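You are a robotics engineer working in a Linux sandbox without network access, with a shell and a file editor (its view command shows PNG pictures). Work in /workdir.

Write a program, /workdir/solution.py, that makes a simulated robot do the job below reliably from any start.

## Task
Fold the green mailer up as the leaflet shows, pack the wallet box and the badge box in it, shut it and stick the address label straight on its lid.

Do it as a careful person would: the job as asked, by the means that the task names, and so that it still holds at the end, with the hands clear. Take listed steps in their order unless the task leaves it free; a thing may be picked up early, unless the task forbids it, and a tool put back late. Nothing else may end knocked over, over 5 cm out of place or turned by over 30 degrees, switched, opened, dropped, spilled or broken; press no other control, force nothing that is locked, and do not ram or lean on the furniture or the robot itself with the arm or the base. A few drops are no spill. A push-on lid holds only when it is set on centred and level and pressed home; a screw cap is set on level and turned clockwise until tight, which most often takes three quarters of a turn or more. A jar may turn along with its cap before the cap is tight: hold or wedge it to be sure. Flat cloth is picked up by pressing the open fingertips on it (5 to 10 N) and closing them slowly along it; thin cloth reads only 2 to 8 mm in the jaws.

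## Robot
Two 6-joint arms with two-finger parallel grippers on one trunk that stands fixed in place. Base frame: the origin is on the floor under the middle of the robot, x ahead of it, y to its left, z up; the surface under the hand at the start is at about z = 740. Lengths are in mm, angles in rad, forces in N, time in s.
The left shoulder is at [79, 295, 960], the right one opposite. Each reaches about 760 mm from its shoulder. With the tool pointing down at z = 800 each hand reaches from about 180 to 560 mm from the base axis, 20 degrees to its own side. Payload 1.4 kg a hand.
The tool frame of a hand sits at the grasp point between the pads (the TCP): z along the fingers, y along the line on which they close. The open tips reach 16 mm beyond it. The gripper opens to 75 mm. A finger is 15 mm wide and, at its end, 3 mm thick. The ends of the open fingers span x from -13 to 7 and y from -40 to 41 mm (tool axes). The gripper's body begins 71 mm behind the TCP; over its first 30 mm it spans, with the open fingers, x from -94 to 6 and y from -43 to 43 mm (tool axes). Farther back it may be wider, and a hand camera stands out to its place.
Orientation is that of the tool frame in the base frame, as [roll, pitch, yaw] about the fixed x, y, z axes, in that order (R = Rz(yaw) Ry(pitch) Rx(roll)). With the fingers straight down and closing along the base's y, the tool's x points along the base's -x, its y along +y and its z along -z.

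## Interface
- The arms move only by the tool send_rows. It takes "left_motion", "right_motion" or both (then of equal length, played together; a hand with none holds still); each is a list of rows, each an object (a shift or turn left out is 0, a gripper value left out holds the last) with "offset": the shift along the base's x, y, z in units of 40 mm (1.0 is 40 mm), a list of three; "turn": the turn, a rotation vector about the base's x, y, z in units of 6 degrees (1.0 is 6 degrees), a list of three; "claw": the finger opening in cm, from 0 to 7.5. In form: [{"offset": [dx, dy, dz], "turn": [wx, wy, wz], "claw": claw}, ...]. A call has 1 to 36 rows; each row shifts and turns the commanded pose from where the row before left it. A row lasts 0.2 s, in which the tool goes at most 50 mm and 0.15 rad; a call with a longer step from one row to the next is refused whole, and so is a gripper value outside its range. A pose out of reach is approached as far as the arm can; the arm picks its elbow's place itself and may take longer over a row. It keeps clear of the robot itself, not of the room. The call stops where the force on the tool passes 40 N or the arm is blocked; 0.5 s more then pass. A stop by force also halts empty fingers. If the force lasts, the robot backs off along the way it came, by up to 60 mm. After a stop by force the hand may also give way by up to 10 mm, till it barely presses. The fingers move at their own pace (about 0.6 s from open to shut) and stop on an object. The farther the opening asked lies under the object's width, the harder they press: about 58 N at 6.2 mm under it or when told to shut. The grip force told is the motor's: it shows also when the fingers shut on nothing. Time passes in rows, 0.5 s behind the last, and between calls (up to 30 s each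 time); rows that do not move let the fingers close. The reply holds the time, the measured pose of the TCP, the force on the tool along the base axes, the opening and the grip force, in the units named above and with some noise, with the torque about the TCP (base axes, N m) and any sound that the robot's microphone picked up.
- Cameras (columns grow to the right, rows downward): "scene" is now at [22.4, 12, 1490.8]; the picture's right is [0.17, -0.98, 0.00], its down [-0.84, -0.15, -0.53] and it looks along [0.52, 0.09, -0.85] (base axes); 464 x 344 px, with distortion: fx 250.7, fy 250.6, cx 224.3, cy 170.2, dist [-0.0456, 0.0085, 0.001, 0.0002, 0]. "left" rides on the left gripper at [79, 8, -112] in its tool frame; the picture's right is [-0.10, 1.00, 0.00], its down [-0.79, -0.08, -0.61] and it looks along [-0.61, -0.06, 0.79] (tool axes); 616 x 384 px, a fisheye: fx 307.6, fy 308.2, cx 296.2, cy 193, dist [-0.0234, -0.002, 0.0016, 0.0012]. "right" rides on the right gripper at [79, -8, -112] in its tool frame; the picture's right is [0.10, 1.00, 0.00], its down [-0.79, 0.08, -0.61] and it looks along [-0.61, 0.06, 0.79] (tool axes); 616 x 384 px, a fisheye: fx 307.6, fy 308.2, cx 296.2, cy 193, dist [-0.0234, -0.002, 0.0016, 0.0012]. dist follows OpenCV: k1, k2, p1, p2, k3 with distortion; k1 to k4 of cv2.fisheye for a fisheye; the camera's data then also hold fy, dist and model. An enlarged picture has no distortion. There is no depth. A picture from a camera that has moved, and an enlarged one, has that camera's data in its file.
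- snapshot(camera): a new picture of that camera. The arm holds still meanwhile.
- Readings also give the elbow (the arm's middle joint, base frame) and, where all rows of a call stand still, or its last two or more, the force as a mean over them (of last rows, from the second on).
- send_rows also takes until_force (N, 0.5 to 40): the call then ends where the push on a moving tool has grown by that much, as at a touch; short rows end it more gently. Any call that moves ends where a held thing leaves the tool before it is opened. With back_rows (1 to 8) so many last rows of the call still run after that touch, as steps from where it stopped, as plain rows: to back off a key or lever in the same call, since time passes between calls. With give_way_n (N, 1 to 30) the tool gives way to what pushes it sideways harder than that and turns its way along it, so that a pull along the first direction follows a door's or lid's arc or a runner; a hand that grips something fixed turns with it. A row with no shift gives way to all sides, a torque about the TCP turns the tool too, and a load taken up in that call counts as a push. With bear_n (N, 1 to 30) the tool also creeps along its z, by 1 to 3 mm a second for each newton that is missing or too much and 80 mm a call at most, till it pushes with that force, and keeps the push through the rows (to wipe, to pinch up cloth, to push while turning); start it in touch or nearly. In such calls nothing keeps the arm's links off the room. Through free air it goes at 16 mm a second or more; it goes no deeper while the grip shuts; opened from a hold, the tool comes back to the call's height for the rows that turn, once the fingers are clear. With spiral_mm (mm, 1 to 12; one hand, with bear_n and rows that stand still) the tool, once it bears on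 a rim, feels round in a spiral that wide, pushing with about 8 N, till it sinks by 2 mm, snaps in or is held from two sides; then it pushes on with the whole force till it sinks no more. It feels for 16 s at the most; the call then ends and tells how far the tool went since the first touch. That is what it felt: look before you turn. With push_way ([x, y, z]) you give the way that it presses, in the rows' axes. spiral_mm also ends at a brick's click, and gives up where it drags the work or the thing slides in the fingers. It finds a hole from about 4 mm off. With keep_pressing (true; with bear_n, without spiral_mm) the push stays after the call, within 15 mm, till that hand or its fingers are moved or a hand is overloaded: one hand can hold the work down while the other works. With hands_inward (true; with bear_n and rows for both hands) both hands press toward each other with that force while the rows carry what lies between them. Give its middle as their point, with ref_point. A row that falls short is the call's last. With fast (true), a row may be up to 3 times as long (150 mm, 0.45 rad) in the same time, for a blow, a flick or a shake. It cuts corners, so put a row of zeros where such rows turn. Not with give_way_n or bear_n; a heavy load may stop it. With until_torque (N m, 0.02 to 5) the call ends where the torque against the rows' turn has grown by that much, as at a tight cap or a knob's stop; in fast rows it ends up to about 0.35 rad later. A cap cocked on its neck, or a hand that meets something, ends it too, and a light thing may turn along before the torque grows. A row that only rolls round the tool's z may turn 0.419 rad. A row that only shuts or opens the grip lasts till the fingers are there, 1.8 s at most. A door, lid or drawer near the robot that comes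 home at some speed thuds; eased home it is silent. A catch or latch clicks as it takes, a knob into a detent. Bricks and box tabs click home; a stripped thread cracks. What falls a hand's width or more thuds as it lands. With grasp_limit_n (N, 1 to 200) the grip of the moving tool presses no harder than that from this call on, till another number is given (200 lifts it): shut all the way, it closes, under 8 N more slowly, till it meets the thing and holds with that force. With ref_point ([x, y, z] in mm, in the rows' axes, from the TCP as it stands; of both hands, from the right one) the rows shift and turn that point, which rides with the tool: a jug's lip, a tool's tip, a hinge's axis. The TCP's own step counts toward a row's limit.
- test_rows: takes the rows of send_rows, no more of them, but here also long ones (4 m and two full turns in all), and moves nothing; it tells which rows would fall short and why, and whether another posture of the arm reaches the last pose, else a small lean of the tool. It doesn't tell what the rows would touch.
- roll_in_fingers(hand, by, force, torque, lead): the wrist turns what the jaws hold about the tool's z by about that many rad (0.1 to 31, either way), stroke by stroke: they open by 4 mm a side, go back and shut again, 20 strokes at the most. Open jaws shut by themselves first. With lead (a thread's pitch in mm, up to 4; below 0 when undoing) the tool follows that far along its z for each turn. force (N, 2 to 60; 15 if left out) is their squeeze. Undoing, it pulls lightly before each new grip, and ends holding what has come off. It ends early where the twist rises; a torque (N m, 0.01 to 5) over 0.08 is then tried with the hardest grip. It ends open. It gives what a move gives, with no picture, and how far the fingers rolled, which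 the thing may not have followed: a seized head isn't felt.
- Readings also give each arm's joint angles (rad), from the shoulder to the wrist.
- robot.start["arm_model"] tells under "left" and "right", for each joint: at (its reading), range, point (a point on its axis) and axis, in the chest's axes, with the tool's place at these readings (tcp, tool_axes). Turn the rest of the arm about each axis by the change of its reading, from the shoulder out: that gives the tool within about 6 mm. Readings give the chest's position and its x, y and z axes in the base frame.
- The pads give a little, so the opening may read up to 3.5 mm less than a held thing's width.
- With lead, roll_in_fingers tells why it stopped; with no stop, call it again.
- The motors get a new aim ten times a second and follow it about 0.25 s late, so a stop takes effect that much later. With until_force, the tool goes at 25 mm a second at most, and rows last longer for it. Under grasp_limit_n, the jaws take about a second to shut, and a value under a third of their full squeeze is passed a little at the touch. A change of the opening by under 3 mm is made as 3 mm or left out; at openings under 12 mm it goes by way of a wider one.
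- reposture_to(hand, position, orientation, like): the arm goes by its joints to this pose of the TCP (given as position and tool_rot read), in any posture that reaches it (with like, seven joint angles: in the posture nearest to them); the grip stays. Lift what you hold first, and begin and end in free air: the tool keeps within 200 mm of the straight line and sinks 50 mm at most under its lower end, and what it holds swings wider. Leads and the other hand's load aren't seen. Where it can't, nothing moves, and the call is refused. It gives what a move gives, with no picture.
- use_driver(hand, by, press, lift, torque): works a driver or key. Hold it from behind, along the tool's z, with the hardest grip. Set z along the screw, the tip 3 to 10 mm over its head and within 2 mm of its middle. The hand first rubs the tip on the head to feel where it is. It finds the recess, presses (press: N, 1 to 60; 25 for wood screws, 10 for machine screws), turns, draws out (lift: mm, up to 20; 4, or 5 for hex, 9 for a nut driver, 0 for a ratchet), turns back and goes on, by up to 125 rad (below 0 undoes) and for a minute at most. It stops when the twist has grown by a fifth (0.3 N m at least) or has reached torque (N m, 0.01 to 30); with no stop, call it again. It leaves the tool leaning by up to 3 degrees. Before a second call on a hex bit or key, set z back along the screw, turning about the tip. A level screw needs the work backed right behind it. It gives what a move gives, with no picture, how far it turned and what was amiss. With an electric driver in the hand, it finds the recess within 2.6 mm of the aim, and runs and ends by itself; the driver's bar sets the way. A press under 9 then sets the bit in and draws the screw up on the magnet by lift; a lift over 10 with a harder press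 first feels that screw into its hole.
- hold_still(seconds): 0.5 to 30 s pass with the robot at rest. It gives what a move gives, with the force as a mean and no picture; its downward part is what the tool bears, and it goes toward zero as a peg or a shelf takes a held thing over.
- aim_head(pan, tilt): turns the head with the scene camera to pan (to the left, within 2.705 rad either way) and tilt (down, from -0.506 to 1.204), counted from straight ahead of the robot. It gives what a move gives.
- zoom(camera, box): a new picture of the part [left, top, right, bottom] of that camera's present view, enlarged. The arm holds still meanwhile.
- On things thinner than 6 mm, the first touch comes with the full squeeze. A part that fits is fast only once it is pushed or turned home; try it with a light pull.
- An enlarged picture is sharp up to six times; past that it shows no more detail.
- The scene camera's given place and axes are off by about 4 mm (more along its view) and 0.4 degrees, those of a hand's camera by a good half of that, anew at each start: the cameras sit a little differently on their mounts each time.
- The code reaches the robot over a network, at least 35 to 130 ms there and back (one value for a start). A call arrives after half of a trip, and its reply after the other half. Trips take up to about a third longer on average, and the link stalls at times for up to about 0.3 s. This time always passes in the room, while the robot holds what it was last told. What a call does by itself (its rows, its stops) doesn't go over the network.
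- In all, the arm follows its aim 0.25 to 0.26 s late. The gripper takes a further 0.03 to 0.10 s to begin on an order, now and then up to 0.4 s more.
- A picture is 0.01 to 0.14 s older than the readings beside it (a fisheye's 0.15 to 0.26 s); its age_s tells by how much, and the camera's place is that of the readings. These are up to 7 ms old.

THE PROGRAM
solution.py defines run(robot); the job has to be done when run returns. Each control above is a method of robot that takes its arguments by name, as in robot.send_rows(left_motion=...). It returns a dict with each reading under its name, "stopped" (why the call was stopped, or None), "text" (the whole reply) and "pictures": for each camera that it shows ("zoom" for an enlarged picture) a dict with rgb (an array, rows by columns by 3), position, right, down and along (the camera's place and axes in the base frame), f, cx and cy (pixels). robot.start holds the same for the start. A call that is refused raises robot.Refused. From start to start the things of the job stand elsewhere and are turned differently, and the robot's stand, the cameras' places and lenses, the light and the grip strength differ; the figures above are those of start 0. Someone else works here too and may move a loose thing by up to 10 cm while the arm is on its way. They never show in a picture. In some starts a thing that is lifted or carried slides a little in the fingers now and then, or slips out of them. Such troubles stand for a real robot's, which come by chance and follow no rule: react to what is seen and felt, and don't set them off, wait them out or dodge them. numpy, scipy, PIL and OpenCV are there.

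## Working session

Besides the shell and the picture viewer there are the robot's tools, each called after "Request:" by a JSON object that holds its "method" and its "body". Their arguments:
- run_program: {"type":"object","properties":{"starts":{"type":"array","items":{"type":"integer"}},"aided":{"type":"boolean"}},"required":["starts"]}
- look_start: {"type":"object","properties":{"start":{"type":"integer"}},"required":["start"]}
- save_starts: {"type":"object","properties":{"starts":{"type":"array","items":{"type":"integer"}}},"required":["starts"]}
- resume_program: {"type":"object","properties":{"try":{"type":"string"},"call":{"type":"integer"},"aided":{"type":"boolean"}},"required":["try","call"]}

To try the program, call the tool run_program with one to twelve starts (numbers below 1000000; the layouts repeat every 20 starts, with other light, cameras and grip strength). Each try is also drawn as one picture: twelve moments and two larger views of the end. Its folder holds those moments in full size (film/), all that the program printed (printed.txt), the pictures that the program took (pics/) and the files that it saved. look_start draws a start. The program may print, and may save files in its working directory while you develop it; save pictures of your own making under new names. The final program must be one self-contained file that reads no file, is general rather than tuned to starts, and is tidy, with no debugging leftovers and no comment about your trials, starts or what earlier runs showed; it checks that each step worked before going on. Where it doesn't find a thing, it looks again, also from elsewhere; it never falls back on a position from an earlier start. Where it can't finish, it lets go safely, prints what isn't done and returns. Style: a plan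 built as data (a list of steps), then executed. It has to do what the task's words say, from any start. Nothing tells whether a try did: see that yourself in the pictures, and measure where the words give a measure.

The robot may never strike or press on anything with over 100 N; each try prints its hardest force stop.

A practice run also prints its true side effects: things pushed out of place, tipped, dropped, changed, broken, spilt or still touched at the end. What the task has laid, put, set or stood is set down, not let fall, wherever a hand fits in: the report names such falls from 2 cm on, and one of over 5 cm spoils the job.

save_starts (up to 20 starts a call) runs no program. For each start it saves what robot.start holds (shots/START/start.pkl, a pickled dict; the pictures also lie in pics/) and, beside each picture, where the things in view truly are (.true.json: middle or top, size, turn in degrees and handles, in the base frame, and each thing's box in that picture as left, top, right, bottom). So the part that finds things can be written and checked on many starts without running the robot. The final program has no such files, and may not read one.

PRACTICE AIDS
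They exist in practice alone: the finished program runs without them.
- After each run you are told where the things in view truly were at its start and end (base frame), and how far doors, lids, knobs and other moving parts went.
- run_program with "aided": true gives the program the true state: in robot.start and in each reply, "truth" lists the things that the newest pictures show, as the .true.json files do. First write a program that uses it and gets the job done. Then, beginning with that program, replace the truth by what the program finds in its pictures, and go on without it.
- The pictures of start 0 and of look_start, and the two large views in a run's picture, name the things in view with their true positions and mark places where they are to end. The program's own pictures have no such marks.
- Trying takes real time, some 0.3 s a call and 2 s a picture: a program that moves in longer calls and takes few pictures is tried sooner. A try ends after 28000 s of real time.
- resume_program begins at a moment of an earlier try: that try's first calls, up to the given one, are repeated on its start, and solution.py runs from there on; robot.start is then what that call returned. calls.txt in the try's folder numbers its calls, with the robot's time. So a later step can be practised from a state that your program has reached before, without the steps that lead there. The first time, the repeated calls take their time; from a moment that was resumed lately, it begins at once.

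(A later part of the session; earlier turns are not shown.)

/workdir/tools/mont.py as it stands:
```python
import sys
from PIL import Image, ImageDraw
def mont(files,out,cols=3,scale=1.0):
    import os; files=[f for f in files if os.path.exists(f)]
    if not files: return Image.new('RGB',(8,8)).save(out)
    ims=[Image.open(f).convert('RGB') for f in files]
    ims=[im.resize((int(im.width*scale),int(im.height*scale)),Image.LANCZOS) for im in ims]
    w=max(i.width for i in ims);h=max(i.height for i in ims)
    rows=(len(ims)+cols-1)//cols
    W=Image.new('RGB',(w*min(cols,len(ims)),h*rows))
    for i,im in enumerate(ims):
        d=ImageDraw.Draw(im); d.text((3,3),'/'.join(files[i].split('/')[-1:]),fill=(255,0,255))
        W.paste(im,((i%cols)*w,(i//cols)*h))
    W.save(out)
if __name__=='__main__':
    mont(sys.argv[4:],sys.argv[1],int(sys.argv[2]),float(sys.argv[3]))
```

```bash
cd /workdir && cat dev/c_model.py
```

```text
# ---------------------------------------------------------------- the mailer in space

def mailer_panels():
    """Each panel's parent, outline on the flat blank, and a point on and the way across its crease."""
    def box(x0, x1, y0, y1):
        return [(x0, y0), (x1, y0), (x1, y1), (x0, y1)]

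    panels = {
        "base": (None, box(-82, 82, -51.5, 51.5), (0, 0), (0, 1)),
        "front wall": ("base", box(-80, 80, -110.3, -51.5), (0, -51.5), (0, -1)),
        "back wall": ("base", box(-80, 80, 51.5, 110.5), (0, 51.5), (0, 1)),
        "lid": ("back wall", box(-72, 72, 111, 210.5), (0, 111), (0, 1)),
        "flap": ("lid", [(-67.5, 210.5), (67.5, 210.5), (67.5, 250), (55, 262), (-55, 262), (-67.5, 250)],
                 (0, 210.5), (0, 1))}
    ear = [(79.8, 54.5), (127.3, 55.5), (127.3, 92.7), (102.5, 107), (79.8, 108.4)]
    right_half = {
        "front ear": ("front wall", [(x, -y) for x, y in ear[::-1]], (79.8, -80)),
        "back ear": ("back wall", ear, (79.8, 80)),
        "outer wall": ("base", box(83.1, 142.3, -52.7, 52.7), (83.1, 0)),
        "wall top": ("outer wall", box(142.3, 149.1, -50, 50), (142.3, 0)),
        "inner wall": ("wall top", [(149.1, -48.5), (206, -45.7), (206, 45.7), (149.1, 48.5)], (149.1, 0)),
        "wing": ("lid", [(71.5, 113), (86, 116), (100, 126), (121.7, 155), (121.7, 185.3), (71.5, 203)], (71.5, 160))}
    for side, way in (("left", -1), ("right", 1)):
        for name, (parent, outline, (x, y)) in right_half.items():
            panels[f"{side} {name}"] = (parent if parent in panels else f"{side} {parent}",
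                                        [(way * a, b) for a, b in outline[::way]], (way * x, y), (way, 0))
    return {name: (parent, np.array(outline, float), np.array([*at, CARD / 2]), np.array([*out, 0.0]))
            for name, (parent, outline, at, out) in panels.items()}


PANELS = mailer_panels()
WAY = {"left": -1, "right": 1}


class Solid:
    """A convex outline with a thickness: from low to high along the z of its frame."""

    def __init__(self, name, frame, outline, low, high):
        self.name, self.frame, self.outline, self.low, self.high = name, frame, np.array(outline, float), low, high
        edges = np.roll(self.outline, -1, 0) - self.outline
        normals = np.c_[unit(edges[:, ::-1] * (1, -1)), np.zeros(len(edges))]
        planes = np.vstack([normals, UP]) @ frame[:3, :3].T
        offsets = np.r_[(normals[:, :2] * self.outline).sum(1), (low + high) / 2] + planes @ frame[:3, 3]
        self.planes, self.offsets = planes.astype(np.float32), offsets.astype(np.float32)[:, None]

    def corners(self):
        return carry(self.frame, [(x, y, z) for z in (self.low, self.high) for x, y in self.outline])

    def distance(self, points):
        """How far points lie outside it (roughly, near its corners)."""
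        d = self.planes @ np.reshape(points, (-1, 3)).T - self.offsets
        aside, over = d[:-1].max(0), np.abs(d[-1]) - (self.high - self.low) / 2
        outside = np.sqrt(np.maximum(aside, 0) ** 2 + np.maximum(over, 0) ** 2)
        return (outside + np.minimum(np.maximum(aside, over), 0)).reshape(np.shape(points)[:-1])


def block(name, frame, size, low=0.0):
    x, y = size[0] / 2, size[1] / 2
    return Solid(name, frame, [(-x, -y), (x, -y), (x, y), (-x, y)], low, size[2])


class Mailer:
    """Where the mailer lies and how far (degrees) each crease is folded."""

    def __init__(self, place, angles=None):
        self.place, self.angles = place, {name: 0.0 for name in PANELS} | (angles or {})
        self.frames = {None: place}
        for name, (parent, _, at, out) in PANELS.items():
            self.frames[name] = self.frames[parent] @ about(at, np.cross(out, UP), self.angles[name])

    def folded(self, angles):
        return Mailer(self.place, self.angles | angles)

    def moved(self, place):
        return Mailer(place, self.angles)

    def at(self, panel, x, y, z=CARD / 2):
        """Where a point of the flat blank is now."""
        return carry(self.frames[panel], (x, y, z))

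    def way(self, direction, panel="base"):
        return np.asarray(direction, float) @ self.frames[panel][:3, :3].T

    def solids(self):
        return [Solid(name, self.frames[name], outline, 0, CARD) for name, (_, outline, _, _) in PANELS.items()]


# ---------------------------------------------------------------- keeping clear

def hand_balls():
    """Balls (x, y, z, radius) in the tool frame that fill one shut finger, and those that fill the rest of a hand."""
    finger = []
    for z in (15, 8, 0, -9, -20, -32, -45):
        radius = np.interp(z, (-45, -5, 16), (11, 3, 1.25))
        low, high = np.interp(z, (-45, -20, 16), (-70, -38, -4)) + 1.4 * radius, 7 - radius
        finger += [(x, radius, z, radius) for x in np.linspace(low, high, int((high - low) / 14) + 2)]
    body = [(x, y, -72, 17) for x in (-9, -44, -78) for y in (-28, 0, 28)]
    body += [(-44, 0, -105, 31), (-44, 0, -135, 31), (-44, 0, -166, 36), (8, 0, -122, 10), (32, 0, -122, 10),
             (56, 0, -122, 10), (84, 0, -121, 22)]
    return np.array(finger), np.array(body, float)


FINGER, BODY = hand_balls()
FINGERS = 2 * len(FINGER)
ARM_RADII = np.array([35, 40, 36, 36, 38, 48, 42, 42])
RADII = np.r_[FINGER[:, 3], FINGER[:, 3], BODY[:, 3], ARM_RADII]
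# The gap wanted around each ball: small near the fingertips, which are meant to touch things.
WANTED = np.r_[np.tile(0.2 * np.linalg.norm(FINGER[:, :3] - TIP, axis=1), 2).clip(0, 10),
               [12] * len(BODY), [15] * len(ARM_RADII)]
TOP = block("table", pose(), (4000, 4000, TABLE))
ROBOT = [block("robot", pose((0, 0, 0)), (312, 860, 905), low=850)] + \
        [block("robot", pose((60, y, 0)), (90, 90, 1000), low=880) for y in (-300, 300)]
COARSE = np.r_[0:FINGERS:3, FINGERS:len(RADII)]
AMPLE = 1.5


def balls(arm, tools, width):
    """The middles of the balls that fill an arm, for tool poses and an opening."""
    own = np.vstack([(FINGER[:, :3] + (0, width / 2, 0)) * (1, way, 1) for way in (1, -1)] + [BODY[:, :3]])
    root, elbow, knuckle, _, motor = np.moveaxis(arm.forward(arm.solve(tools)[0])[1], -2, 0)
    links = [motor] + [knuckle + (elbow - knuckle) * t for t in np.linspace(0, 1, 5)]
    links += [elbow + (root - elbow) * t for t in (0.3, 0.6)]
    return np.concatenate([carry(tools, own), np.stack(links, -2)], -2)


def filling(arm, tools, width=0.0):
    """Balls (x, y, z, radius) that fill an arm in all of some poses."""
    points = balls(arm, tools, width)[..., COARSE, :].reshape(-1, 3)
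    return np.c_[points, np.resize(RADII[COARSE], len(points))]


def ease(arm, tools, width, solids, touched=(), tips=False, other=None):
    """How easily an arm takes tool poses: 1 where joints and gaps have the room wanted, below 0 where they lack it.

    The fingers may meet the solids named in touched, and with tips their ends may meet anything.
    other is the other arm's filling."""
    score = np.minimum(arm.solve(tools)[1] / 0.2, AMPLE)
    left = np.flatnonzero(score > -0.5)
    points = np.swapaxes(balls(arm, tools[left], width), 0, 1).astype(np.float32)
    wanted = WANTED if tips else np.maximum(WANTED, 10)
    for solid in [TOP, *ROBOT, *solids]:
        counted = wanted > 1.5
        counted[:FINGERS] &= solid.name not in touched
        counted[-2:] &= solid.name != "robot"
        gaps = solid.distance(points[counted]) - RADII[counted, None]
        found = (gaps / (20 if solid.name == "robot" else wanted[counted, None])).min(0)
        score[left] = np.minimum(score[left], found)
        if tips and (found < -0.5).any():
            left, points = left[found > -0.5], points[:, found > -0.5]
    if other is not None and len(left):
        mine = points[COARSE]
        near = other[cdist(other[:, :3], mine[:, ::20].reshape(-1, 3)).min(1) < 150]
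        if len(near):
            apart = (cdist(near[:, :3], mine.reshape(-1, 3)) - near[:, 3:]).min(0).reshape(mine.shape[:2])
            score[left] = np.minimum(score[left], ((apart - RADII[COARSE, None]).min(0) - 8) / 16)
    return score


def all_rotations(steepest=80):
    """Tool rotations, evenly spread, that lean from straight down by at most so many degrees."""
    rots = []
    for lean in range(0, steepest + 1, 10):
        for heading in np.linspace(0, 360, max(1, round(30 * np.sin(np.radians(lean)))), endpoint=False):
            rots += list(turn(UP, heading) @ turn((0, 1, 0), lean) @ turn(UP, np.arange(0, 360, 20) - heading)
                         @ pointing())
    return np.array(rots)


def thread(scores, rots, step=25):
    """The best chain of rotations, one for each row of scores, with no turn over step degrees between two rows."""
    usable = np.flatnonzero(scores.max(0) > min(0, scores.max(1).min() - 0.1))
    scores, flat_rots = scores[:, usable], rots[usable].reshape(-1, 9).astype(np.float32)
    turns = np.degrees(np.arccos(np.clip((flat_rots @ flat_rots.T - 1) / 2, -1, 1)))
    turns = np.where(turns > step, 1e4, turns * 0.004)
    costs, trail = np.exp(-3 * scores.clip(-2)), []
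    total = costs[0]
    for cost in costs[1:]:
        options = total[:, None] + turns
        trail.append(options.argmin(0))
        total = options.min(0) + cost
    chain = [total.argmin()]
    for back in trail[::-1]:
        chain.insert(0, back[chain[0]])
    return usable[chain], scores[np.arange(len(chain)), chain].min()
```

```bash
cd /workdir && cat dev/d_hands.py
```

```text
# ---------------------------------------------------------------- the hands at work

ROTATIONS = all_rotations()
OTHER = {"left": "right", "right": "left"}
ENOUGH = 0.15


class Stage(NamedTuple):
    """A moment of a push: where the fingertips are, the way they push, and the mailer's shape then."""
    tip: np.ndarray
    way: np.ndarray
    mailer: Mailer
    touched: tuple = ()
    fit: object = None


class Hands:
    """Finds poses and ways for the hands that keep clear of what is on the table."""

    def __init__(self, rig, mailer):
        self.rig, self.arms, self.mailer, self.things = rig, rig.arms, mailer, {}

    def solids(self, mailer=None):
        return (mailer or self.mailer).solids() + list(self.things.values())

    def filled(self, side):
        arm = self.arms[side]
        return filling(arm, arm.aim, arm.width)

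    def home(self, side):
        return hand((290, 410 * self.arms[side].sign, 960))

    def travel(self, side, goal, claw=0.0):
        """Through free air to a pose, by way of poses above the start and the goal if need be."""
        arm = self.arms[side]
        stops = [arm.aim, goal, self.home(side)]
        for end in (arm.aim, goal):
            stops += [raised(end, h) for h in (40, 90, 160)] + [end @ pose((0, 0, -d)) for d in (40, 90)]
            stops += [pose(d) @ end for d in ((0, 80 * arm.sign, 30), (-60, 0, 50), (0, 130 * arm.sign, 120))]
        stops += [hand((x, y * arm.sign, z), (lean, -lean * arm.sign, -1), (-1, arm.sign, 0))
                  for x, y, z, lean in ((300, 220, 920, 0.2), (330, 120, 1000, 0.6), (430, 280, 920, 0.5))]
        q, room = arm.solve(np.array(stops))
        q = q[(room > 0.08) | (np.arange(len(q)) < 2)]
        first, second = np.triu_indices(len(q), 1)
        tools = arm.forward(np.linspace(q[first], q[second], 12, axis=1))[0]
        scores = np.minimum(*[ease(arm, tools, width, self.solids(), other=self.filled(OTHER[side]))
                              for width in (claw, arm.width)])
        lengths = np.linalg.norm(np.diff(carry(tools, TIP), axis=1), axis=-1).sum(1)
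        lengths += 60 * np.abs(q[first] - q[second]).max(1)
        costs = np.zeros((len(q), len(q)))
        costs[first, second] = 40 + lengths * (1 + 30 * np.exp(-4 * scores.clip(-2)).mean(1))
        before, route = dijkstra(costs, directed=False, indices=1, return_predecessors=True)[1], [0]
        while route[-1] != 1:
            route.append(before[route[-1]])
        marks = []
        for a, b in zip(q[route], q[route[1:]]):
            count = int(np.abs(b - a).max() / 0.085) + 2
            marks += [Mark(tool) for tool in arm.forward(np.linspace(a, b, count)[1:])[0]]
        marks[len(marks) // 3] = marks[len(marks) // 3]._replace(claw=claw)
        arm.load = np.zeros(6)
        self.rig.move({side: marks + [Mark(goal)]}, step=45)
        arm.learn_friction()

    def draw_back(self, *sides):
        for side in sides or SIDES:
            if np.linalg.norm(gap(self.arms[side].aim, self.home(side))[:3]) > 30:
                self.travel(side, self.home(side))

    def rate(self, side, paths, widths, shapes=None, touched=(), other=None):
        """The least ease along each of several paths (paths by moments)."""
        scores = np.minimum(self.arms[side].solve(paths)[1].min(1) / 0.2, AMPLE)
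        for i, width in enumerate(np.broadcast_to(widths, paths.shape[1])):
            left = scores > -0.3
            scores[left] = np.minimum(scores[left], ease(
                self.arms[side], paths[left, i], width, self.solids(shapes and shapes[i]), touched, True, other))
        return scores

    def lay_out(self, side, stages, other=None):
        """Poses in which the shut fingertips go through the stages, and the least ease among them."""
        tools, scores = [], []
        for stage in stages:
            reach = np.abs(stage.way @ ROTATIONS[:, :, :2]) @ (5.5, 2.5)
            tools.append(holding(ROTATIONS, TIP, stage.tip - reach[:, None] * stage.way))
            fits = np.minimum(stage.fit(ROTATIONS), AMPLE) if stage.fit else np.full(len(ROTATIONS), AMPLE)
            fits[fits > -0.5] = np.minimum(fits[fits > -0.5], ease(
                self.arms[side], tools[-1][fits > -0.5], 0, self.solids(stage.mailer), stage.touched, True, other))
            scores.append(fits)
        chain, least = thread(np.array(scores), ROTATIONS)
        return np.array(tools)[np.arange(len(chain)), chain], least

    def find_hold(self, side, spots, shapes, other):
        """The best pose in which to press on one of some spots of the base, and its ease."""
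        rots = ROTATIONS[ROTATIONS[:, 2, 2] < -0.45]
        tools = np.concatenate([hand_on(rots, self.mailer.at("base", x, y, CARD)) for x, y in spots])
        scores = np.minimum(ease(self.arms[side], raised(tools, 25), 0, self.solids(), tips=True),
                            ease(self.arms[side], tools, 0, [], tips=True, other=other))
        for shape in shapes:
            left = scores > -0.3
            scores[left] = np.minimum(scores[left], ease(self.arms[side], tools[left], 0, self.solids(shape),
                                                         ("base",), True))
        best = (scores - 0.15 * tools[:, 2, 2] - 1e-4 * np.repeat(np.arange(len(spots)), len(rots))).argmax()
        return tools[best], scores[best]

    def press(self, side, tool, force=16.0):
        """Set the shut fingertips down and bear on them."""
        self.travel(side, raised(tool, 25))
        self.rig.move({side: [raised(tool, 6), Mark(tool, force=-2 * UP, rows=2),
                              Mark(tool, force=-force * UP, rows=3)]}, step=8)

    def let_go(self, side, height=25):
        arm = self.arms[side]
        self.rig.move({side: [Mark(arm.tool(), rows=2), raised(arm.tool(), height)]}, step=12)


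def hand_on(rots, place):
    """Poses in which the shut fingertips rest on a level surface at a place."""
    return holding(rots, TIP, place + (np.abs(rots[..., 2, :2]) @ (5.5, 2.5))[..., None] * UP)
```

```bash
cd /workdir && cat dev/e_fold.py
```

```text
# ---------------------------------------------------------------- folding

def need(score, what):
    if score < ENOUGH:
        raise Trouble(f"there is no room to {what}")


def reach_of(panel):
    """How far a panel reaches from its crease."""
    _, outline, at, out = PANELS[panel]
    return ((outline - at[:2]) @ out[:2]).max()


class Straddle:
    """The jaws set across a crease. Places are given outward from the crease and above the table."""

    def __init__(self, mailer, panel, station, lean, face):
        _, _, at, out = PANELS[panel]
        along = np.cross(out, UP)
        self.rot = mailer.place[:3, :3] @ turn(out, lean) @ pointing(face=face * along)
        self.foot, self.out = carry(mailer.place, at * (1, 1, 0) + station * np.abs(along)), mailer.way(out)
        self.inner = -np.sign(self.rot[:, 1] @ self.out)

    def tool(self, outward, height, roll, width):
        """The pose with the inner fingertip at a place and the hand rolled inward by so many degrees."""
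        rot = turn(np.cross(self.out, UP), roll) @ self.rot
        place = self.foot + outward * self.out + (height + 5.5 * abs(rot[2, 0])) * UP
        return holding(rot, TIP + (0, self.inner * width / 2, 0), place)

    def pinch(self, up, roll):
        """The pose that holds a panel so far up from its crease, rolled inward from upright."""
        upright = self.tool(-CARD / 2, up, 0, CARD)
        return about(self.foot + CARD / 2 * UP, np.cross(self.out, UP), roll) @ upright


def straddles(hands, side, panel, stations, path, shapes=None, touched=(*PANELS, "table")):
    """The ways to set the jaws across a crease, each with its ease, the best first."""
    ways = [Straddle(hands.mailer, panel, station, lean, face)
            for station in stations for lean in range(-50, 51, 10) for face in (1, -1)]
    tools, widths = np.array([[mark.tool for mark in path(way)] for way in ways]), [m.claw for m in path(ways[0])]
    scores = hands.rate(side, tools, widths, shapes, touched)
    merit = np.minimum(scores, 1.1) + [-0.6 * way.rot[2, 2] for way in ways]
    return [(merit[i], scores[i], side, ways[i]) for i in np.argsort(-merit)]


def best_straddle(hands, sides, panel, stations, path):
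    _, score, side, way = max((straddles(hands, side, panel, stations, path)[0] for side in sides), key=lambda w: w[0])
    need(score, f"get under the {panel}")
    hands.draw_back(OTHER[side])
    return side, way


def crease_path(way, roll=50):
    return [Mark(way.tool(-7, CARD + up, r, 70), 70) for up, r in ((30, -3), (0, -3), (0, roll / 2), (0, roll), (30, roll))]


def crease(hands, side, way, roll=50):
    """Press behind the crease with one fingertip, catch the panel's edge with the other and roll it up."""
    rig, arm = hands.rig, hands.arms[side]
    down = way.tool(-7, CARD, -3, 75)
    hands.travel(side, raised(down, 30), claw=75)
    rig.move({side: [raised(down, 7), Mark(down, force=-3 * UP, rows=2), Mark(down, force=-13 * UP, rows=2)]}, step=8)
    rig.move({side: [Mark(down, 0, -13 * UP, rows=6)]}, grasp_limit_n=7)
    rig.move({side: [Mark(way.tool(-7, CARD, r, arm.width), force=-18 * UP) for r in np.linspace(2, roll, 5)]}, step=8)
    rig.wait(7)
    rig.move({side: [Mark(way.tool(-7, CARD, roll, arm.width), force=-4 * UP), Mark(way.tool(-7, CARD, roll, 75), 75, rows=3)]
              + [way.tool(-7, CARD + 7, r, 75) for r in np.linspace(roll, -3, 4)]}, step=15)


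def lift_edge(hands, panel, stations):
    """Bend a flat panel up far enough for a finger to get under it."""
    side, way = best_straddle(hands, SIDES, panel, stations, crease_path)
    crease(hands, side, way)
    hands.rig.move({side: [way.tool(-7, 45, -3, 75)]})
    hands.mailer = hands.mailer.folded({panel: 26})


def raise_front(hands):
    def path(way):
        return crease_path(way) + [Mark(way.pinch(up, roll), CARD) for up, roll in ((20, 50), (20, 0), (80, -7))]

    side, way = best_straddle(hands, SIDES, "front wall", (-40, -28, 28, 40), path)
    rig = hands.rig
    if hands.mailer.angles["front wall"] < 20:
        crease(hands, side, way)
    else:
        hands.travel(side, way.tool(-7, 70, -3, 75), claw=75)
    down = way.tool(-7, CARD, -3, 75)
    rig.move({side: [raised(down, 7), Mark(down, force=-3 * UP, rows=2), Mark(down, force=-10 * UP, rows=2)]}, step=8)
    rig.move({side: [Mark(way.tool(-3, CARD, -3, CARD), 0, -10 * UP, rows=12, gradual=True)]}, grasp_limit_n=25)
    rig.move({side: [Mark(way.pinch(CARD, 0), 12, rows=3), way.pinch(20, 0), Mark(way.pinch(20, 0), 0, rows=5)]}, step=8)
    rig.move({side: [Mark(way.pinch(20, r), force=-3 * UP) for r in np.linspace(10, 51, 5)]}, step=12)
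    rig.wait(10)
    rig.move({side: [way.pinch(20, r) for r in np.linspace(40, -7, 5)]
              + [Mark(way.pinch(20, -7), 25, rows=3), way.pinch(80, -7)]}, step=15)
    hands.mailer = hands.mailer.folded({"front wall": 82})


def under(mailer, out, least):
    """The rule for a finger that goes in under an edge: thin side up, and leaning outward by at least so much."""
    out = mailer.way(out)

    def fit(rots):
        slope = np.degrees(np.arctan2(-rots[:, :, 2] @ out, -rots[:, 2, 2]))
        upper = np.cos(np.radians(slope))[:, None] * -out + np.sin(np.radians(slope))[:, None] * UP
        return np.minimum(1 + (slope - least) / 8, 1 + (0.25 - np.abs((rots[:, :, 0] * upper).sum(1))) / 0.2)

    return fit


def push(hands, side, stages, spots, what, seconds=9, back=1):
    """One hand holds the base down while the other pushes through the stages, waits, and goes part of the way back."""
    holder, shapes = OTHER[side], [stage.mailer for stage in stages]
    tools, score = hands.lay_out(side, stages)
    hold, room = hands.find_hold(holder, spots, shapes, filling(hands.arms[side], tools))
    if room < 0.8:
        hold, room = hands.find_hold(holder, spots, shapes, np.array([[*stage.tip, 25] for stage in stages]))
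        tools, score = hands.lay_out(side, stages, filling(hands.arms[holder], hold))
    need(min(score, room), what)
    if np.linalg.norm(hands.arms[holder].wanted) < 5 or np.linalg.norm(gap(hands.arms[holder].aim, hold)) > 0.01:
        if np.linalg.norm(hands.arms[holder].wanted) > 5:
            hands.let_go(holder)
        if ease(hands.arms[holder], raised(hold, 25)[None], 0, [], other=hands.filled(side))[0] < 1:
            hands.draw_back(side)
        hands.press(holder, hold)
    hands.travel(side, tools[0])
    hands.rig.move({side: [Mark(tool, force=stage.way) for tool, stage in zip(tools[1:-back], stages[1:])]}, step=9)
    hands.rig.wait(seconds)
    hands.rig.move({side: list(tools[-back:])}, step=15)
    hands.mailer = stages[-1].mailer


def on_panel(mailer, angles, panel, x, y, off=0.0, **more):
    """The stage in which the fingertips push on a panel's outer face, or stand off from it."""
    shape = mailer.folded(angles)
    return Stage(shape.at(panel, x, y, -off), shape.way(UP, panel), shape, **more)


def raise_back(hands, side):
    m, way, wing = hands.mailer, WAY[side], side + " wing"
    edge, riding = under(m, (way, 0, 0), 48), (wing, "lid")

    def below(x, y, z, angles):
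        return Stage(m.at("base", way * x, y, z), UP * 0, m.folded(angles), riding, edge)

    stages = [below(140, 168, 14, {}), below(125, 168, 6, {}), below(100, 166, 6, {wing: 35}),
              below(75, 160, 10, {wing: 50, "back wall": 5, "lid": 3})]
    stages += [on_panel(m, {"back wall": a, "lid": b, wing: 45}, "lid", way * 45, y, off, touched=riding, fit=fit)
               for a, b, y, off, fit in ((15, 8, 148, 12, edge), (30, 12, 140, 10, edge), (48, 15, 130, 8, None))]
    rest = {"lid": 8, wing: 26}
    stages += [on_panel(m, {"back wall": a} | rest, "back wall", way * 45, y, off)
               for a, y, off in ((68, 108, 3), (90, 100, 0), (115, 98, 0), (142, 98, 0), (110, 98, 4), (80, 98, 25))]
    spots = [(-way * x, y) for x in (60, 45, 68) for y in (-15, -28, 0)]
    push(hands, side, stages, spots, "raise the back wall", 10, back=2)


def fold_ear(hands, side, end):
    m, ear, way, sign = hands.mailer, f"{side} {end} ear", WAY[side], -1 if end == "front" else 1
    start = m.angles[ear]
    steps = [(start, 18), (start, 2)] + [(a, 0) for a in (30, 60, 90, 115, 140) if a > start + 10] + [(110, 4), (80, 18)]
    stages = [on_panel(m, {ear: a}, ear, way * 113, sign * 75, off) for a, off in steps]
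    spots = [(-way * x, y) for x in (25, 45, 5) for y in (0, -20, 20)]
    push(hands, side, stages, spots, f"fold the {ear}", back=2)


def wall_path(way):
    """Under a side wall, up with it, over its top, and down astride it: places from the outer wall's crease."""
    return [Mark(way.tool(x, z, -tilt, width), width, gradual=True) for x, z, tilt, width in WALL_PATH]


WALL_PATH = [(140, 14, 50, 0), (125, 6, 50, 0), (108, 7, 50, 0), (95, 20, 48, 0), (77, 35, 45, 0), (47, 40, 40, 0),
             (22, 45, 35, 0), (4, 48, 30, 0), (4, 72, 25, 35), (-13, 86, 15, 62), (-35, 80, 5, 72), (-43, 62, 0, 62),
             (-35, 42, 0, 45), (-21, 28, 0, 26), (-8.5, 24, 0, 10), (-15, 24, 0, 24), (-15, 85, 0, 24)]


def close_side(hands, side):
    m, rig, holder = hands.mailer, hands.rig, OTHER[side]
    walls = [f"{side} {name}" for name in ("outer wall", "wall top", "inner wall")]
    shut = m.folded(dict.fromkeys(walls, 90))
    touched = (*walls, f"{side} front ear", f"{side} back ear", "table")
    spots = [(-WAY[side] * x, y) for x in (25, 10, 40, 55) for y in (0, -20, 20)]
    shapes, options = [m] * 7 + [shut] * (len(WALL_PATH) - 7), []
    for _, score, _, way in straddles(hands, side, walls[0], (0, -10, 10), wall_path, shapes, touched)[:6]:
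        filled = np.vstack([filling(hands.arms[side], mark.tool, mark.claw) for mark in wall_path(way)[6:]])
        hold, room = hands.find_hold(holder, spots, [m], filled)
        options.append((min(score, room, 0.9), -len(options), way, hold))
        if options[-1][0] >= 0.9:
            break
    score, _, way, hold = max(options, key=lambda option: option[:2])
    need(score, f"close the {side} side")
    marks = wall_path(way)
    hands.draw_back(side)
    hands.press(holder, hold)
    hands.travel(side, marks[0].tool)
    rig.move({side: marks[1:8]}, step=9, grasp_limit_n=25)
    rig.wait(3)
    rig.move({side: marks[8:-3] + [marks[-3]._replace(claw=0), Mark(marks[-3].tool, rows=5)]}, step=7)
    rig.wait(2)
    rig.move({side: marks[-2:]}, step=12)
    hands.let_go(holder)
    hands.mailer = shut


def drag(hands, goal):
    """Slide the mailer toward a pose with a fingertip of each hand on it."""
    start, rig = hands.mailer, hands.rig
    d = gap(start.place, goal)
    shapes = [start.moved(nudged(start.place, d * t)) for t in np.linspace(0, 1, 4)]
    rots, paths = ROTATIONS[ROTATIONS[:, 2, 2] < -0.7], {}
    for side in SIDES:
        options = np.concatenate([np.stack([hand_on(rots, shape.at("base", WAY[side] * x, y, CARD))
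                                            for shape in shapes], 1) for x in (115, 60) for y in (-25, 25)])
        other = filling(hands.arms["left"], paths["left"]) if paths else None
        scores = hands.rate(side, options, 0, shapes, other=other)
        best = (np.minimum(scores, 1) - options[:, 0, 2, 2] - np.linspace(0, 0.2, len(scores))).argmax()
        need(scores[best], "slide the mailer")
        paths[side] = options[best]
    for side in SIDES:
        hands.press(side, paths[side][0], 8)
    pulls = {side: 3.5 * unit(path[-1, :3, 3] - path[0, :3, 3] + 1e-6) - 8 * UP for side, path in paths.items()}
    rig.move({side: [Mark(tool, force=pulls[side], rows=2) for tool in path] for side, path in paths.items()}, step=8)
    hands.mailer = shapes[-1]
    for side in SIDES:
        hands.let_go(side)
```

```bash
cd /workdir && cat dev/b_blank.py dev/dbg.py dev/cal_dev.py dev/x_dev.py dev/e15.py tools/dry.py tools/b.sh tools/l.sh
```

```text
# ---------------------------------------------------------------- the flat blank

# The mailer's frame lies on the table under the middle of its base: x to the right, y toward the lid.
HALF_OUTLINE = [(10.5, -110.3), (80.3, -110.3), (80.3, -108.5), (102.5, -107), (127.3, -92.7), (127.3, -58),
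                (124, -54.5), (124, -52.7), (143, -52.7), (143, -48.7), (206, -45.7), (206, 45.7), (143, 48.7),
                (143, 52.7), (124, 52.7), (124, 54.5), (127.3, 58), (127.3, 92.7), (102.5, 106.7), (80.3, 108.3),
                (80.3, 110.3), (72.5, 113), (85, 116), (97, 124), (110, 138), (121.7, 155), (121.7, 185.3),
                (72.5, 202.7), (72.5, 210), (67.5, 210), (67.5, 242), (66, 249.7), (61.6, 256.1), (55.2, 260.5),
                (47.5, 262)]
OUTLINE = np.array(HALF_OUTLINE + [(-x, y) for x, y in HALF_OUTLINE[::-1]] + [(-7.4, -102.9), (0, -99.8), (7.4, -102.9)])
CARD = 3.0


def rim(outline, step=4.0, z=CARD):
    """Points along an anticlockwise outline, and the outward direction at each."""
    points, outward = [], []
    for a, b in zip(outline, np.roll(outline, -1, 0)):
        length = np.linalg.norm(b - a)
        if length > 6:
            for t in np.linspace(2, length - 2, int(length / step)) / length:
                points.append([*(a + t * (b - a)), z])
                outward.append([(b - a)[1] / length, (a - b)[0] / length, 0])
    return np.array(points), np.array(outward)


def card_and_table(view):
    """Soft masks of green card and of bare table."""
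    image = view.colours()
    green = np.nan_to_num(greenness(image), nan=0.03)
    masks = green > 0.05, (green < 0.015) & (np.nan_to_num(image.sum(-1)) > 150)
    return [cv2.GaussianBlur(m.astype(np.float32), (0, 0), 1.5) for m in masks]


def spot_blank(view):
    """The rough pose of the flat blank, by sliding and turning its shape over the green on the table."""
    cell = 4.0
    xs, ys = np.arange(-100, 1000, cell), np.arange(-750, 750, cell)
    green = greenness(view.from_above(pose((0, 0, TABLE)), xs, ys))
    votes = np.where(green > 0.05, 1.0, np.where(green < 0.0, -0.7, 0.0)).astype(np.float32)
    best = (0.0, None)
    for yaw in range(-180, 180, 3):
        shape = np.zeros((151, 151), np.uint8)
        corners = OUTLINE @ flat(0, 0, yaw)[:2, :2].T / cell + 75
        cv2.fillPoly(shape, [np.round(corners).astype(np.int32)], 1)
        stamp = shape - 0.7 * (cv2.dilate(shape, np.ones((7, 7))) - shape)
        _, score, _, (col, row) = cv2.minMaxLoc(cv2.matchTemplate(votes, stamp.astype(np.float32), cv2.TM_CCORR))
        if score / shape.sum() > best[0]:
            best = (score / shape.sum(), flat(xs[col + 75], ys[row + 75], yaw))
    return best[1] if best[0] > 0.55 else None


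def across(view, camera, points, outward):
    """Where rim points fall in a picture, and the outward direction across the rim there."""
    at = view.project(points, camera)
    along = view.project(points + np.cross((0, 0, 1), outward), camera) - at
    normal = np.column_stack([along[:, 1], -along[:, 0]]) / (np.linalg.norm(along, axis=1)[:, None] + 1e-9)
    return at, normal * np.sign(((view.project(points + outward, camera) - at) * normal).sum(1))[:, None]


def sight_blank(view, blank, slop):
    """The camera's pose in the flat blank's frame and its covariance, from the blank's outline.

    slop is how far (degrees) the camera may point from where the view has it."""
    points, outward = rim(OUTLINE)
    card, table = card_and_table(view)
    image = view.colours()
    shade = np.ascontiguousarray(image[..., 1] - image[..., 0])
    guess = inv(blank) @ view.pose

    def agreement(camera):
        inner = sample(card, view.project((points - 5 * outward)[None, ::3], camera))
        return np.nansum(inner * sample(table, view.project((points + 5 * outward)[None, ::3], camera)))

    turns = np.radians(np.arange(-slop, slop + 0.1, 1.0))
    camera = max((guess @ pose(rot=from_vector((a, b, c))) for a in turns for b in turns for c in turns[::2]),
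                 key=agreement)
    trust = np.diag([0.003] * 3 + [100] * 3)
    for reach in (14, 10, 7, 5, 3, 3, 3):
        at, normal = across(view, camera, points, outward)
        offsets = np.arange(-reach - 3, reach + 3.01, 0.25)
        lines = at[:, None] + offsets[None, :, None] * normal[:, None]
        profile = sample(shade, lines)
        fall = np.nan_to_num(profile[:, 8:-16] - profile[:, 16:-8])
        fall *= (sample(card, lines)[:, :-24] > 0.6) & (sample(table, lines)[:, 24:] > 0.6)
        peak = fall.argmax(1)
        found = (fall.max(1) > 6) & (peak > 0) & (peak < fall.shape[1] - 1)
        seen = offsets[12:-12][peak]
        probes = np.diag([0.1] * 3 + [0.0005] * 3)
        jac = np.column_stack([((view.project(points, nudged(camera, d)) - at) * normal).sum(1) / d.max()
                               for d in probes])
        step = np.zeros(6)
        for _ in range(8):
            weights = found / (1 + ((seen - jac @ step) / (reach / 5)) ** 2)
            information = jac.T @ (jac * weights[:, None]) + trust
            step = np.linalg.solve(information, jac.T @ (weights * seen) - trust @ gap(guess, camera))
        camera = nudged(camera, step)
    agreeing = found & (np.abs(seen - jac @ step) < 1.2)
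    if agreeing.sum() < 70 or agreeing.sum() < 0.7 * found.sum():
        return None
    return camera, np.linalg.inv(information) * 1.5


def level(t):
    """The pose on the table that is nearest to t."""
    return flat(t[0, 3], t[1, 3], yaw_of(t))


class Calibration:
    """Finds the arms' joint errors, the cameras' mounts and the blank's pose from sightings of the blank."""

    WOBBLE = np.radians([0.1, 0.1, 0.05, 0.18, 0.13, 0.18])

    def __init__(self, rig, blank):
        self.rig, self.blank, self.sightings = rig, blank, []
        self.first_seen = np.r_[blank[:2, 3], yaw_of(blank), TABLE]

    def add(self, side, view):
        arm = self.rig.arms[side]
        first = sum(s[0] is arm for s in self.sightings) < 2
        sighting = sight_blank(view, self.blank, 8 if first else 3)
        if sighting is not None:
            self.sightings.append((arm, arm.q.copy(), arm.slack.copy(), *sighting))
            self.solve()
        return sighting is not None

    def solve(self):
        arms = list(self.rig.arms.values())
        size = len(Arm.USUAL)
        usual = np.r_[Arm.USUAL, Arm.USUAL, self.first_seen]
        spread = np.r_[Arm.SPREAD, Arm.SPREAD, 4, 4, 0.3, 0.2]
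        x = usual.copy()

        def camera(x, arm, q, slack):
            errors = x[size * arms.index(arm):][:size]
            return inv(flat(*x[-4:])) @ arm.true_tool(q, slack, errors) @ arm.lens(errors)

        for _ in range(3):
            information, pull = np.diag(spread ** -2.0), (usual - x) / spread**2
            for arm, q, slack, seen, covariance in self.sightings:
                now, jac = camera(x, arm, q, slack), np.zeros((6, len(x)))
                own = size * arms.index(arm)
                for i in [*range(own, own + size), -4, -3, -2, -1]:
                    probe = np.eye(len(x))[i] * spread[i] * 0.01
                    jac[:, i] = gap(now, camera(x + probe, arm, q, slack)) / probe[i]
                wobble = jac[:, own:own + 6] * self.WOBBLE
                weight = np.linalg.inv(covariance + wobble @ wobble.T + np.diag([0.2] * 3 + [1e-6] * 3))
                information += jac.T @ weight @ jac
                pull += jac.T @ weight @ gap(now, seen)
            x += np.linalg.solve(information, pull)
        self.blank = flat(*x[-4:])
        for i, arm in enumerate(arms):
            arm.errors = x[size * i:][:size]
            arm.restart()


# ---------------------------------------------------------------- development only
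import sys, pickle, time, traceback
np.set_printoptions(precision=1, suppress=True, linewidth=200)
LOG = open('log.txt', 'w', buffering=1)
def log(*a):
    print(*a, file=LOG)
class Spy:
    def __init__(s, robot, calls=0):
        s._r = robot; s.start = robot.start; s.Refused = robot.Refused; s.calls = calls; s.truth = {}; s.last = {}
        s.eat(robot.start)
    def eat(s, r):
        for t in r.get('truth') or []: s.truth[t['name'].replace('green mailer ', '')] = dict(t, call=s.calls)
        s.last = r
    def __getattr__(s, name):
        f = getattr(s._r, name)
        def g(**kw):
            r = f(**kw); s.calls += 1; s.eat(r)
            extra = [l for l in r['text'].split('\n') if any(w in l for w in ('sound', 'heard', 'click', 'reach', 'stopped', 'thud', 'left the'))]
            if extra: log('   !', s.calls, extra)
            return r
        return g
    def angles(s):
        short = lambda n: ''.join(w[0] for w in n.split()).upper() if n != 'left outer wall' or True else n
        out = ' '.join(f"{short(n)}={t['now']:.1f}" for n, t in sorted(s.truth.items()) if 'now' in t and t['call'] == s.calls and abs(t['now']) > 0.3)
        m = s.truth.get('green mailer')
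        return out + (f" M={m['centre']} {m['yaw']} t{m['tilt']}" if m else '')
def state(rig, side, tag='', frame=None):
    a = rig.arms[side]; F = np.eye(4) if frame is None else inv(frame); R = F[:3, :3]
    log(f'[{rig.robot.calls}]', tag, side[0], 'tip', carry(F, a.tip()), 'miss', R @ a.miss(), 'push', R @ a.push(), f'w{a.width:.0f}', rig.robot.angles())
import types
_m = types.ModuleType('sol'); sys.modules['sol'] = _m
def _register():
    for k, v in list(globals().items()):
        if isinstance(v, type) and v.__module__ in (__name__, 'sol', 'builtins') and k not in ('Spy',) and not k.startswith('_'):
            try: v.__module__ = 'sol'; setattr(_m, k, v)
            except TypeError: pass
def save(name, **things):
    _register()
    rig = things['rig']; robot = rig.robot; rig.robot = None
    pickle.dump(dict(things, calls=robot.calls), open(name + '.pkl', 'wb')); rig.robot = robot
    log('saved', name, 'at call', robot.calls)
def restore(robot, path):
    _register()
    d = pickle.load(open('/workdir/runs/' + path + '.pkl', 'rb'))
    d['rig'].robot = Spy(robot, d['calls'])
    return d
def keep(view, name):
    cv2.imwrite(name + '.png', view.rgb[:, :, ::-1])
    pickle.dump({k: v for k, v in view.__dict__.items()}, open(name + '.view', 'wb'))
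def park(side):
    s=1 if side=='left' else -1
    return hand((290,s*410,950))
def tour(arm, blank):
    """Poses from which the hand's camera sees the blank."""
    out=[]
    middle=carry(blank,(0,40,0))
    base=np.degrees(np.arctan2(*(middle-arm.points[0])[1::-1]))
    for turn,steep,dist in ((0,62,270),(-70,55,230),(-35,85,240),(35,45,230),(80,70,230),(30,88,210),(0,45,200)):
        for shift in (0,40,80,120):
            a=np.radians(base+turn*arm.sign); e=np.radians(steep)
            look=np.array([np.cos(a)*np.cos(e),np.sin(a)*np.cos(e),-np.sin(e)])
            target=middle+unit((arm.points[0]-middle)*[1,1,0])*shift
            ee=e+np.radians(24)
            along=np.array([np.cos(a)*np.cos(ee),np.sin(a)*np.cos(ee),-np.sin(ee)])
            t=hand((0,0,0),along,(-np.cos(a)*np.sin(ee),-np.sin(a)*np.sin(ee),-np.cos(ee)))
            t[:3,3]+=target-look*dist-(t@arm.mount)[:3,3]
            t[2,3]+=max(0,TABLE+60-carry(t,TIP)[2])
            q,room=arm.solve(t)
            if room>0.15 and t[0,3]>220: out.append(t); break
    return out
def calibrate(robot):
    rig=Rig(Spy(robot)); t0=time.process_time()
    rig.move({s:[Mark(park(s),0)] for s in SIDES})
    rig.note(rig.robot.aim_head(pan=0.1,tilt=1.0))
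    scene=rig.look('scene'); blank=spot_blank(scene); log(blank[:3,3],yaw_of(blank),rig.robot.angles(),time.process_time()-t0)
    close=rig.zoom('scene',scene,carry(blank,rim(OUTLINE)[0]))
    cam,_=sight_blank(close,blank,2); blank=level(close.pose@inv(cam)); log(blank[:3,3],yaw_of(blank),(close.pose@inv(cam))[:3,2:])
    cal=Calibration(rig,blank)
    for side in SIDES:
        arm=rig.arms[side]
        for t in tour(arm,cal.blank):
            rig.move({side:[t]},step=40); arm.learn_friction(); state(rig,side,'tour')
            v=rig.look(side); before=v.pose; ok=cal.add(side,v)
            log(ok, 'innov',gap(before,cal.blank@cal.sightings[-1][3])*[1,1,1,57,57,57],'blank',cal.blank[:3,3],round(yaw_of(cal.blank),1),np.degrees(arm.errors[:6]),arm.errors[10:13],round(time.process_time()-t0,1))
        rig.move({side:[raised(arm.aim,40),park(side)]},step=40); state(rig,side,'park')
        log('lag',np.degrees(arm.lag))
    blank=cal.blank
    rig.scene_error=blank@cam@inv(close.pose)
    log('scene',gap(close.pose,blank@cam)*[1,1,1,57,57,57])
    save('cal',rig=rig,blank=blank)
    return rig,blank

FINE=[False]
_move=Rig.move
def _logged(rig,paths,step=30.0,**o):
    fr=sys._getframe(1); tag=fr.f_code.co_name
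    n=len(next(iter(paths.values())))
    groups=[{s:p[i:i+1] for s,p in paths.items()} for i in range(n)] if FINE[0] and tag not in('travel','press','let_go') else [paths]
    for g in groups:
        try: _move(rig,g,step,**o)
        finally:
            for s in g:
                if tag not in('travel','let_go','press') or np.linalg.norm(rig.arms[s].miss())>9: brief(rig,s,tag)
Rig.move=_logged
_last=['']
def brief(rig,side,tag):
    a=rig.arms[side]; F=inv(HANDS[0].mailer.place) if HANDS else np.eye(4); R=F[:3,:3]; I=lambda v:','.join(str(int(round(x))) for x in v)
    now=set(re.sub(r'\.\d','',rig.robot.angles()).replace(', ',',').replace('] ',']').split()); d=' '.join(sorted(now-set(_last[0]))); _last[0]=now
    log(rig.robot.calls,tag[:5],side[0],I(carry(F,a.tip())),'m'+I(R@a.miss()),'f'+I(R@a.push()),f'w{a.width:.0f}',d)
import re
HANDS=[]
_need=need
def need(score,what):
    log('  need',what,round(float(score),2),'cpu',round(time.process_time(),1)); _need(score,what)
def true_mailer(h,pic=None):
    """Update the model from the truth."""
    v=h.rig.look('scene'); t=h.rig.robot.truth
    m=t['green mailer']; T=flat(m['centre'][0],m['centre'][1],m['yaw'])
    if not hasattr(h,'offset'): h.offset=h.mailer.place[:3,3]-T[:3,3]; h.dyaw=yaw_of(h.mailer.place)-m['yaw']
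    ang={n:t[n]['now'] for n in PANELS if n in t and 'now' in t[n]}
    if 'lid flap' in t: ang['flap']=t['lid flap']['now']
    for s in SIDES:
        if s+' lid wing' in t: ang[s+' wing']=t[s+' lid wing']['now']
    h.mailer=Mailer(flat(*(T[:2,3]+h.offset[:2]),m['yaw']+h.dyaw),h.mailer.angles|ang)
    log('TRUE',h.rig.robot.angles())
    if pic:
        z=h.rig.zoom('scene',v,np.vstack([s.corners() for s in h.mailer.solids()]),margin=10); z.mailer=(h.mailer.place,h.mailer.angles); keep(z,pic)
def store(h,name): save(name,rig=h.rig,hands=h)
def resume(robot,path):
    d=restore(robot,path); rig=d['rig']
    for s,a in rig.arms.items():
        if not hasattr(a,'wanted'):
            j=a.chain(np.zeros(6))[1]; a.shoulder=np.r_[j[0,:2],j[1,2]]; a.wanted=np.zeros(3); a.claw=a.width
    h=d.get('hands') or Hands(rig,Mailer(d['blank'])); HANDS[:]=[h]
    return h
def true_things(h):
    t=h.rig.robot.truth
    for n in ('wallet box','badge box','label feeder'):
        if n in t: x=t[n]; h.things[n]=block(n,flat(*x['centre'][:2],x['yaw']),x['size'])
def run(robot):
    h=resume(robot,'023_start14/placed'); FINE[0]=True
    raise_front(h); h.draw_back(); true_mailer(h,'front'); store(h,'front')
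    FINE[0]=False
    lift_edge(h,'left wing',(5,15)); h.draw_back(); true_mailer(h,'wing'); store(h,'wing')
    FINE[0]=True
    raise_back(h,'left'); h.let_go('right'); h.draw_back(); true_mailer(h,'back'); store(h,'back')
# dry run of the planners, no robot: python3 tools/dry.py 'code'
exec(open('/workdir/tools/env.py').read())
st=pickle.load(open(f'/workdir/shots/14/start.pkl','rb'))
class R:
    start=st; calls=0
    def angles(s): return ''
rig=Rig(R())
def fake(paths,step=30,**o):
    for s,p in paths.items():
        a=rig.arms[s]
        for m in p:
            m=m if isinstance(m,Mark) else Mark(m); a.aim=m.tool; a.wanted=np.array(m.force,float)
            if m.claw is not None: a.width=a.claw=max(m.claw,0)
rig.move=fake; rig.wait=lambda s:None
Arm.tool=lambda a:a.aim
Arm.learn_friction=lambda a:None
NEEDS=[]
def need(score,what): NEEDS.append((what,round(float(score),2)))
def H(x,y,yaw=-90,**ang):
    h=Hands(rig,Mailer(flat(x,y,yaw),{k.replace('_',' '):v for k,v in ang.items()}))
    for s,a in rig.arms.items(): a.aim=h.home(s); a.width=0; a.wanted=np.zeros(3)
    return h
def why(side,tool,width,solids,touched=(),other=None):
    a=rig.arms[side]; q,room=a.solve(tool); p=balls(a,tool,width); out=[(room/0.2,'J%d'%(np.minimum(q-a.limits[:,0],a.limits[:,1]-q).argmin()+1))]
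    for so in [TOP,*ROBOT,*solids]:
        c=WANTED>1.5; c[:FINGERS]&=so.name not in touched; c[-2:]&=so.name!='robot'
        g=np.where(c,(so.distance(p)-RADII)/(20 if so.name=='robot' else WANTED+1e-9),9); out.append((g.min(),f'{so.name}#{g.argmin()-FINGERS}'))
    if other is not None: out.append((((cdist(other[:,:3],p[COARSE])-other[:,3:]-RADII[COARSE]).min()-8)/16,'other'))
    z=tool[:3,2]
    return f'lean{np.degrees(np.arccos(-z[2])):.0f} az{np.degrees(np.arctan2(-z[0],z[1])):.0f} '+' '.join(f'{n}:{v:.2f}' for v,n in sorted(out)[:2])
VERB=[False]
_lay=Hands.lay_out
def lay(h,side,stages,other=None):
    t,s=_lay(h,side,stages,other)
    if VERB[0]:
        for i,(tool,g) in enumerate(zip(t,stages)): print('  ',i,why(side,tool,0,h.solids(g.mailer),g.touched,other),'fit',g.fit and g.fit(tool[None,:3,:3]).round(2))
    return t,s
Hands.lay_out=lay
_fh=Hands.find_hold
def fh(h,side,spots,shapes,other):
    t,s=_fh(h,side,spots,shapes,other)
    if VERB[0]: print('   hold',round(s,2),carry(inv(h.mailer.place)@t,TIP).round(),why(side,t,0,sum([h.solids(x) for x in shapes],[]),('base',),other))
    return t,s
Hands.find_hold=fh
exec(sys.argv[1])
#!/bin/bash
/workdir/tools/build.sh a_core.py b_blank.py c_model.py d_hands.py e_fold.py dbg.py cal_dev.py x_dev.py "$@"
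#!/bin/bash
# compact view of the newest run's log
d=$(ls -d /workdir/runs/* | tail -${N:-1} | head -1); echo $d
sed -e 's/  */ /g' -e 's/\[ /[/g' -e 's/\.0\b//g' $d/log.txt | grep -v "${V:-zzzz}" | cut -c1-${W:-200}; tail -${T:-4} $d/printed.txt | cut -c1-200
```

View /workdir/start0/pics/000_scene.png

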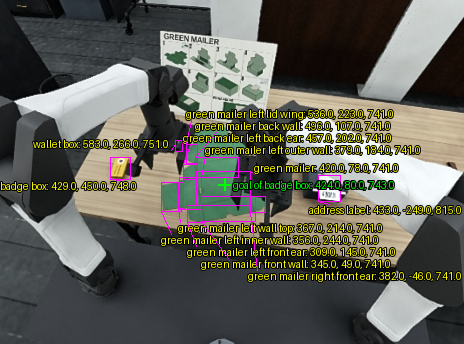

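```bash
cd /workdir && ls; ls runs; ls runs/023_start14 runs/023_start14/film | head -60; ls /tmp/*.png | head -40
```

```text
__pycache__
dev
pics
runs
shots
solution.py
start0
tools
002_start1
003_start14
004_start14
005_start14
005_start18
006_start14
007_start14
008_start14
009_start14
010_start14
011_start14
012_start14
013_start14
014_start14
015_start14
016_start14
017_start14
018_start14
019_start14
020_start14
021_start14
022_start14
023_start14
runs/023_start14:
calls.txt
drag0.png
drag0.view
drag1.png
drag1.view
film
film.png
front.pkl
front.png
front.view
log.txt
pics
placed.pkl
printed.txt
solution.py

runs/023_start14/film:
00_45s.png
01_54s.png
02_66s.png
03_80s.png
04_91s.png
05_100s.png
06_115s.png
07_129s.png
08_144s.png
09_177s.png
10_205s.png
11_205s.png
/tmp/all_scene.png
/tmp/m.png
/tmp/m2.png
/tmp/rect0.png
```

```bash
cd /workdir && ls runs/002_start1 runs/002_start1/pics runs/003_start14 runs/003_start14/pics | head -70; ls pics | head
```

```text
runs/002_start1:
pics

runs/002_start1/pics:
000_left.json
000_left.png
000_right.json
000_right.png
000_scene.json
000_scene.png

runs/003_start14:
calls.txt
film
film.png
pics
printed.txt
solution.py

runs/003_start14/pics:
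000_left.json
000_left.png
000_right.json
000_right.png
000_scene.json
000_scene.png
003_scene.json
003_scene.png
004_zoom.json
004_zoom.png
005_zoom.json
005_zoom.png
006_zoom.json
006_zoom.png
007_zoom.json
007_zoom.png
008_zoom.json
008_zoom.png
009_zoom.json
009_zoom.png
010_zoom.json
010_zoom.png
```

View /workdir/runs/023_start14/front.png

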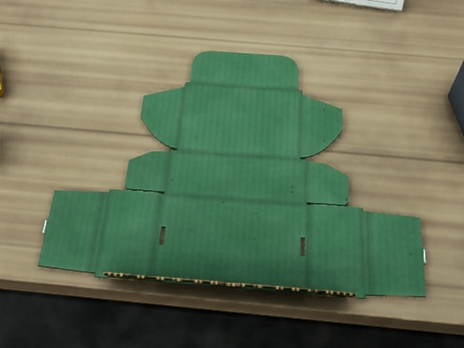

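```bash
cd /workdir && python3 tools/mont.py /tmp/m.png 3 1.0 runs/003_start14/pics/00[4-9]_zoom.png
```

```text
(no output)
```

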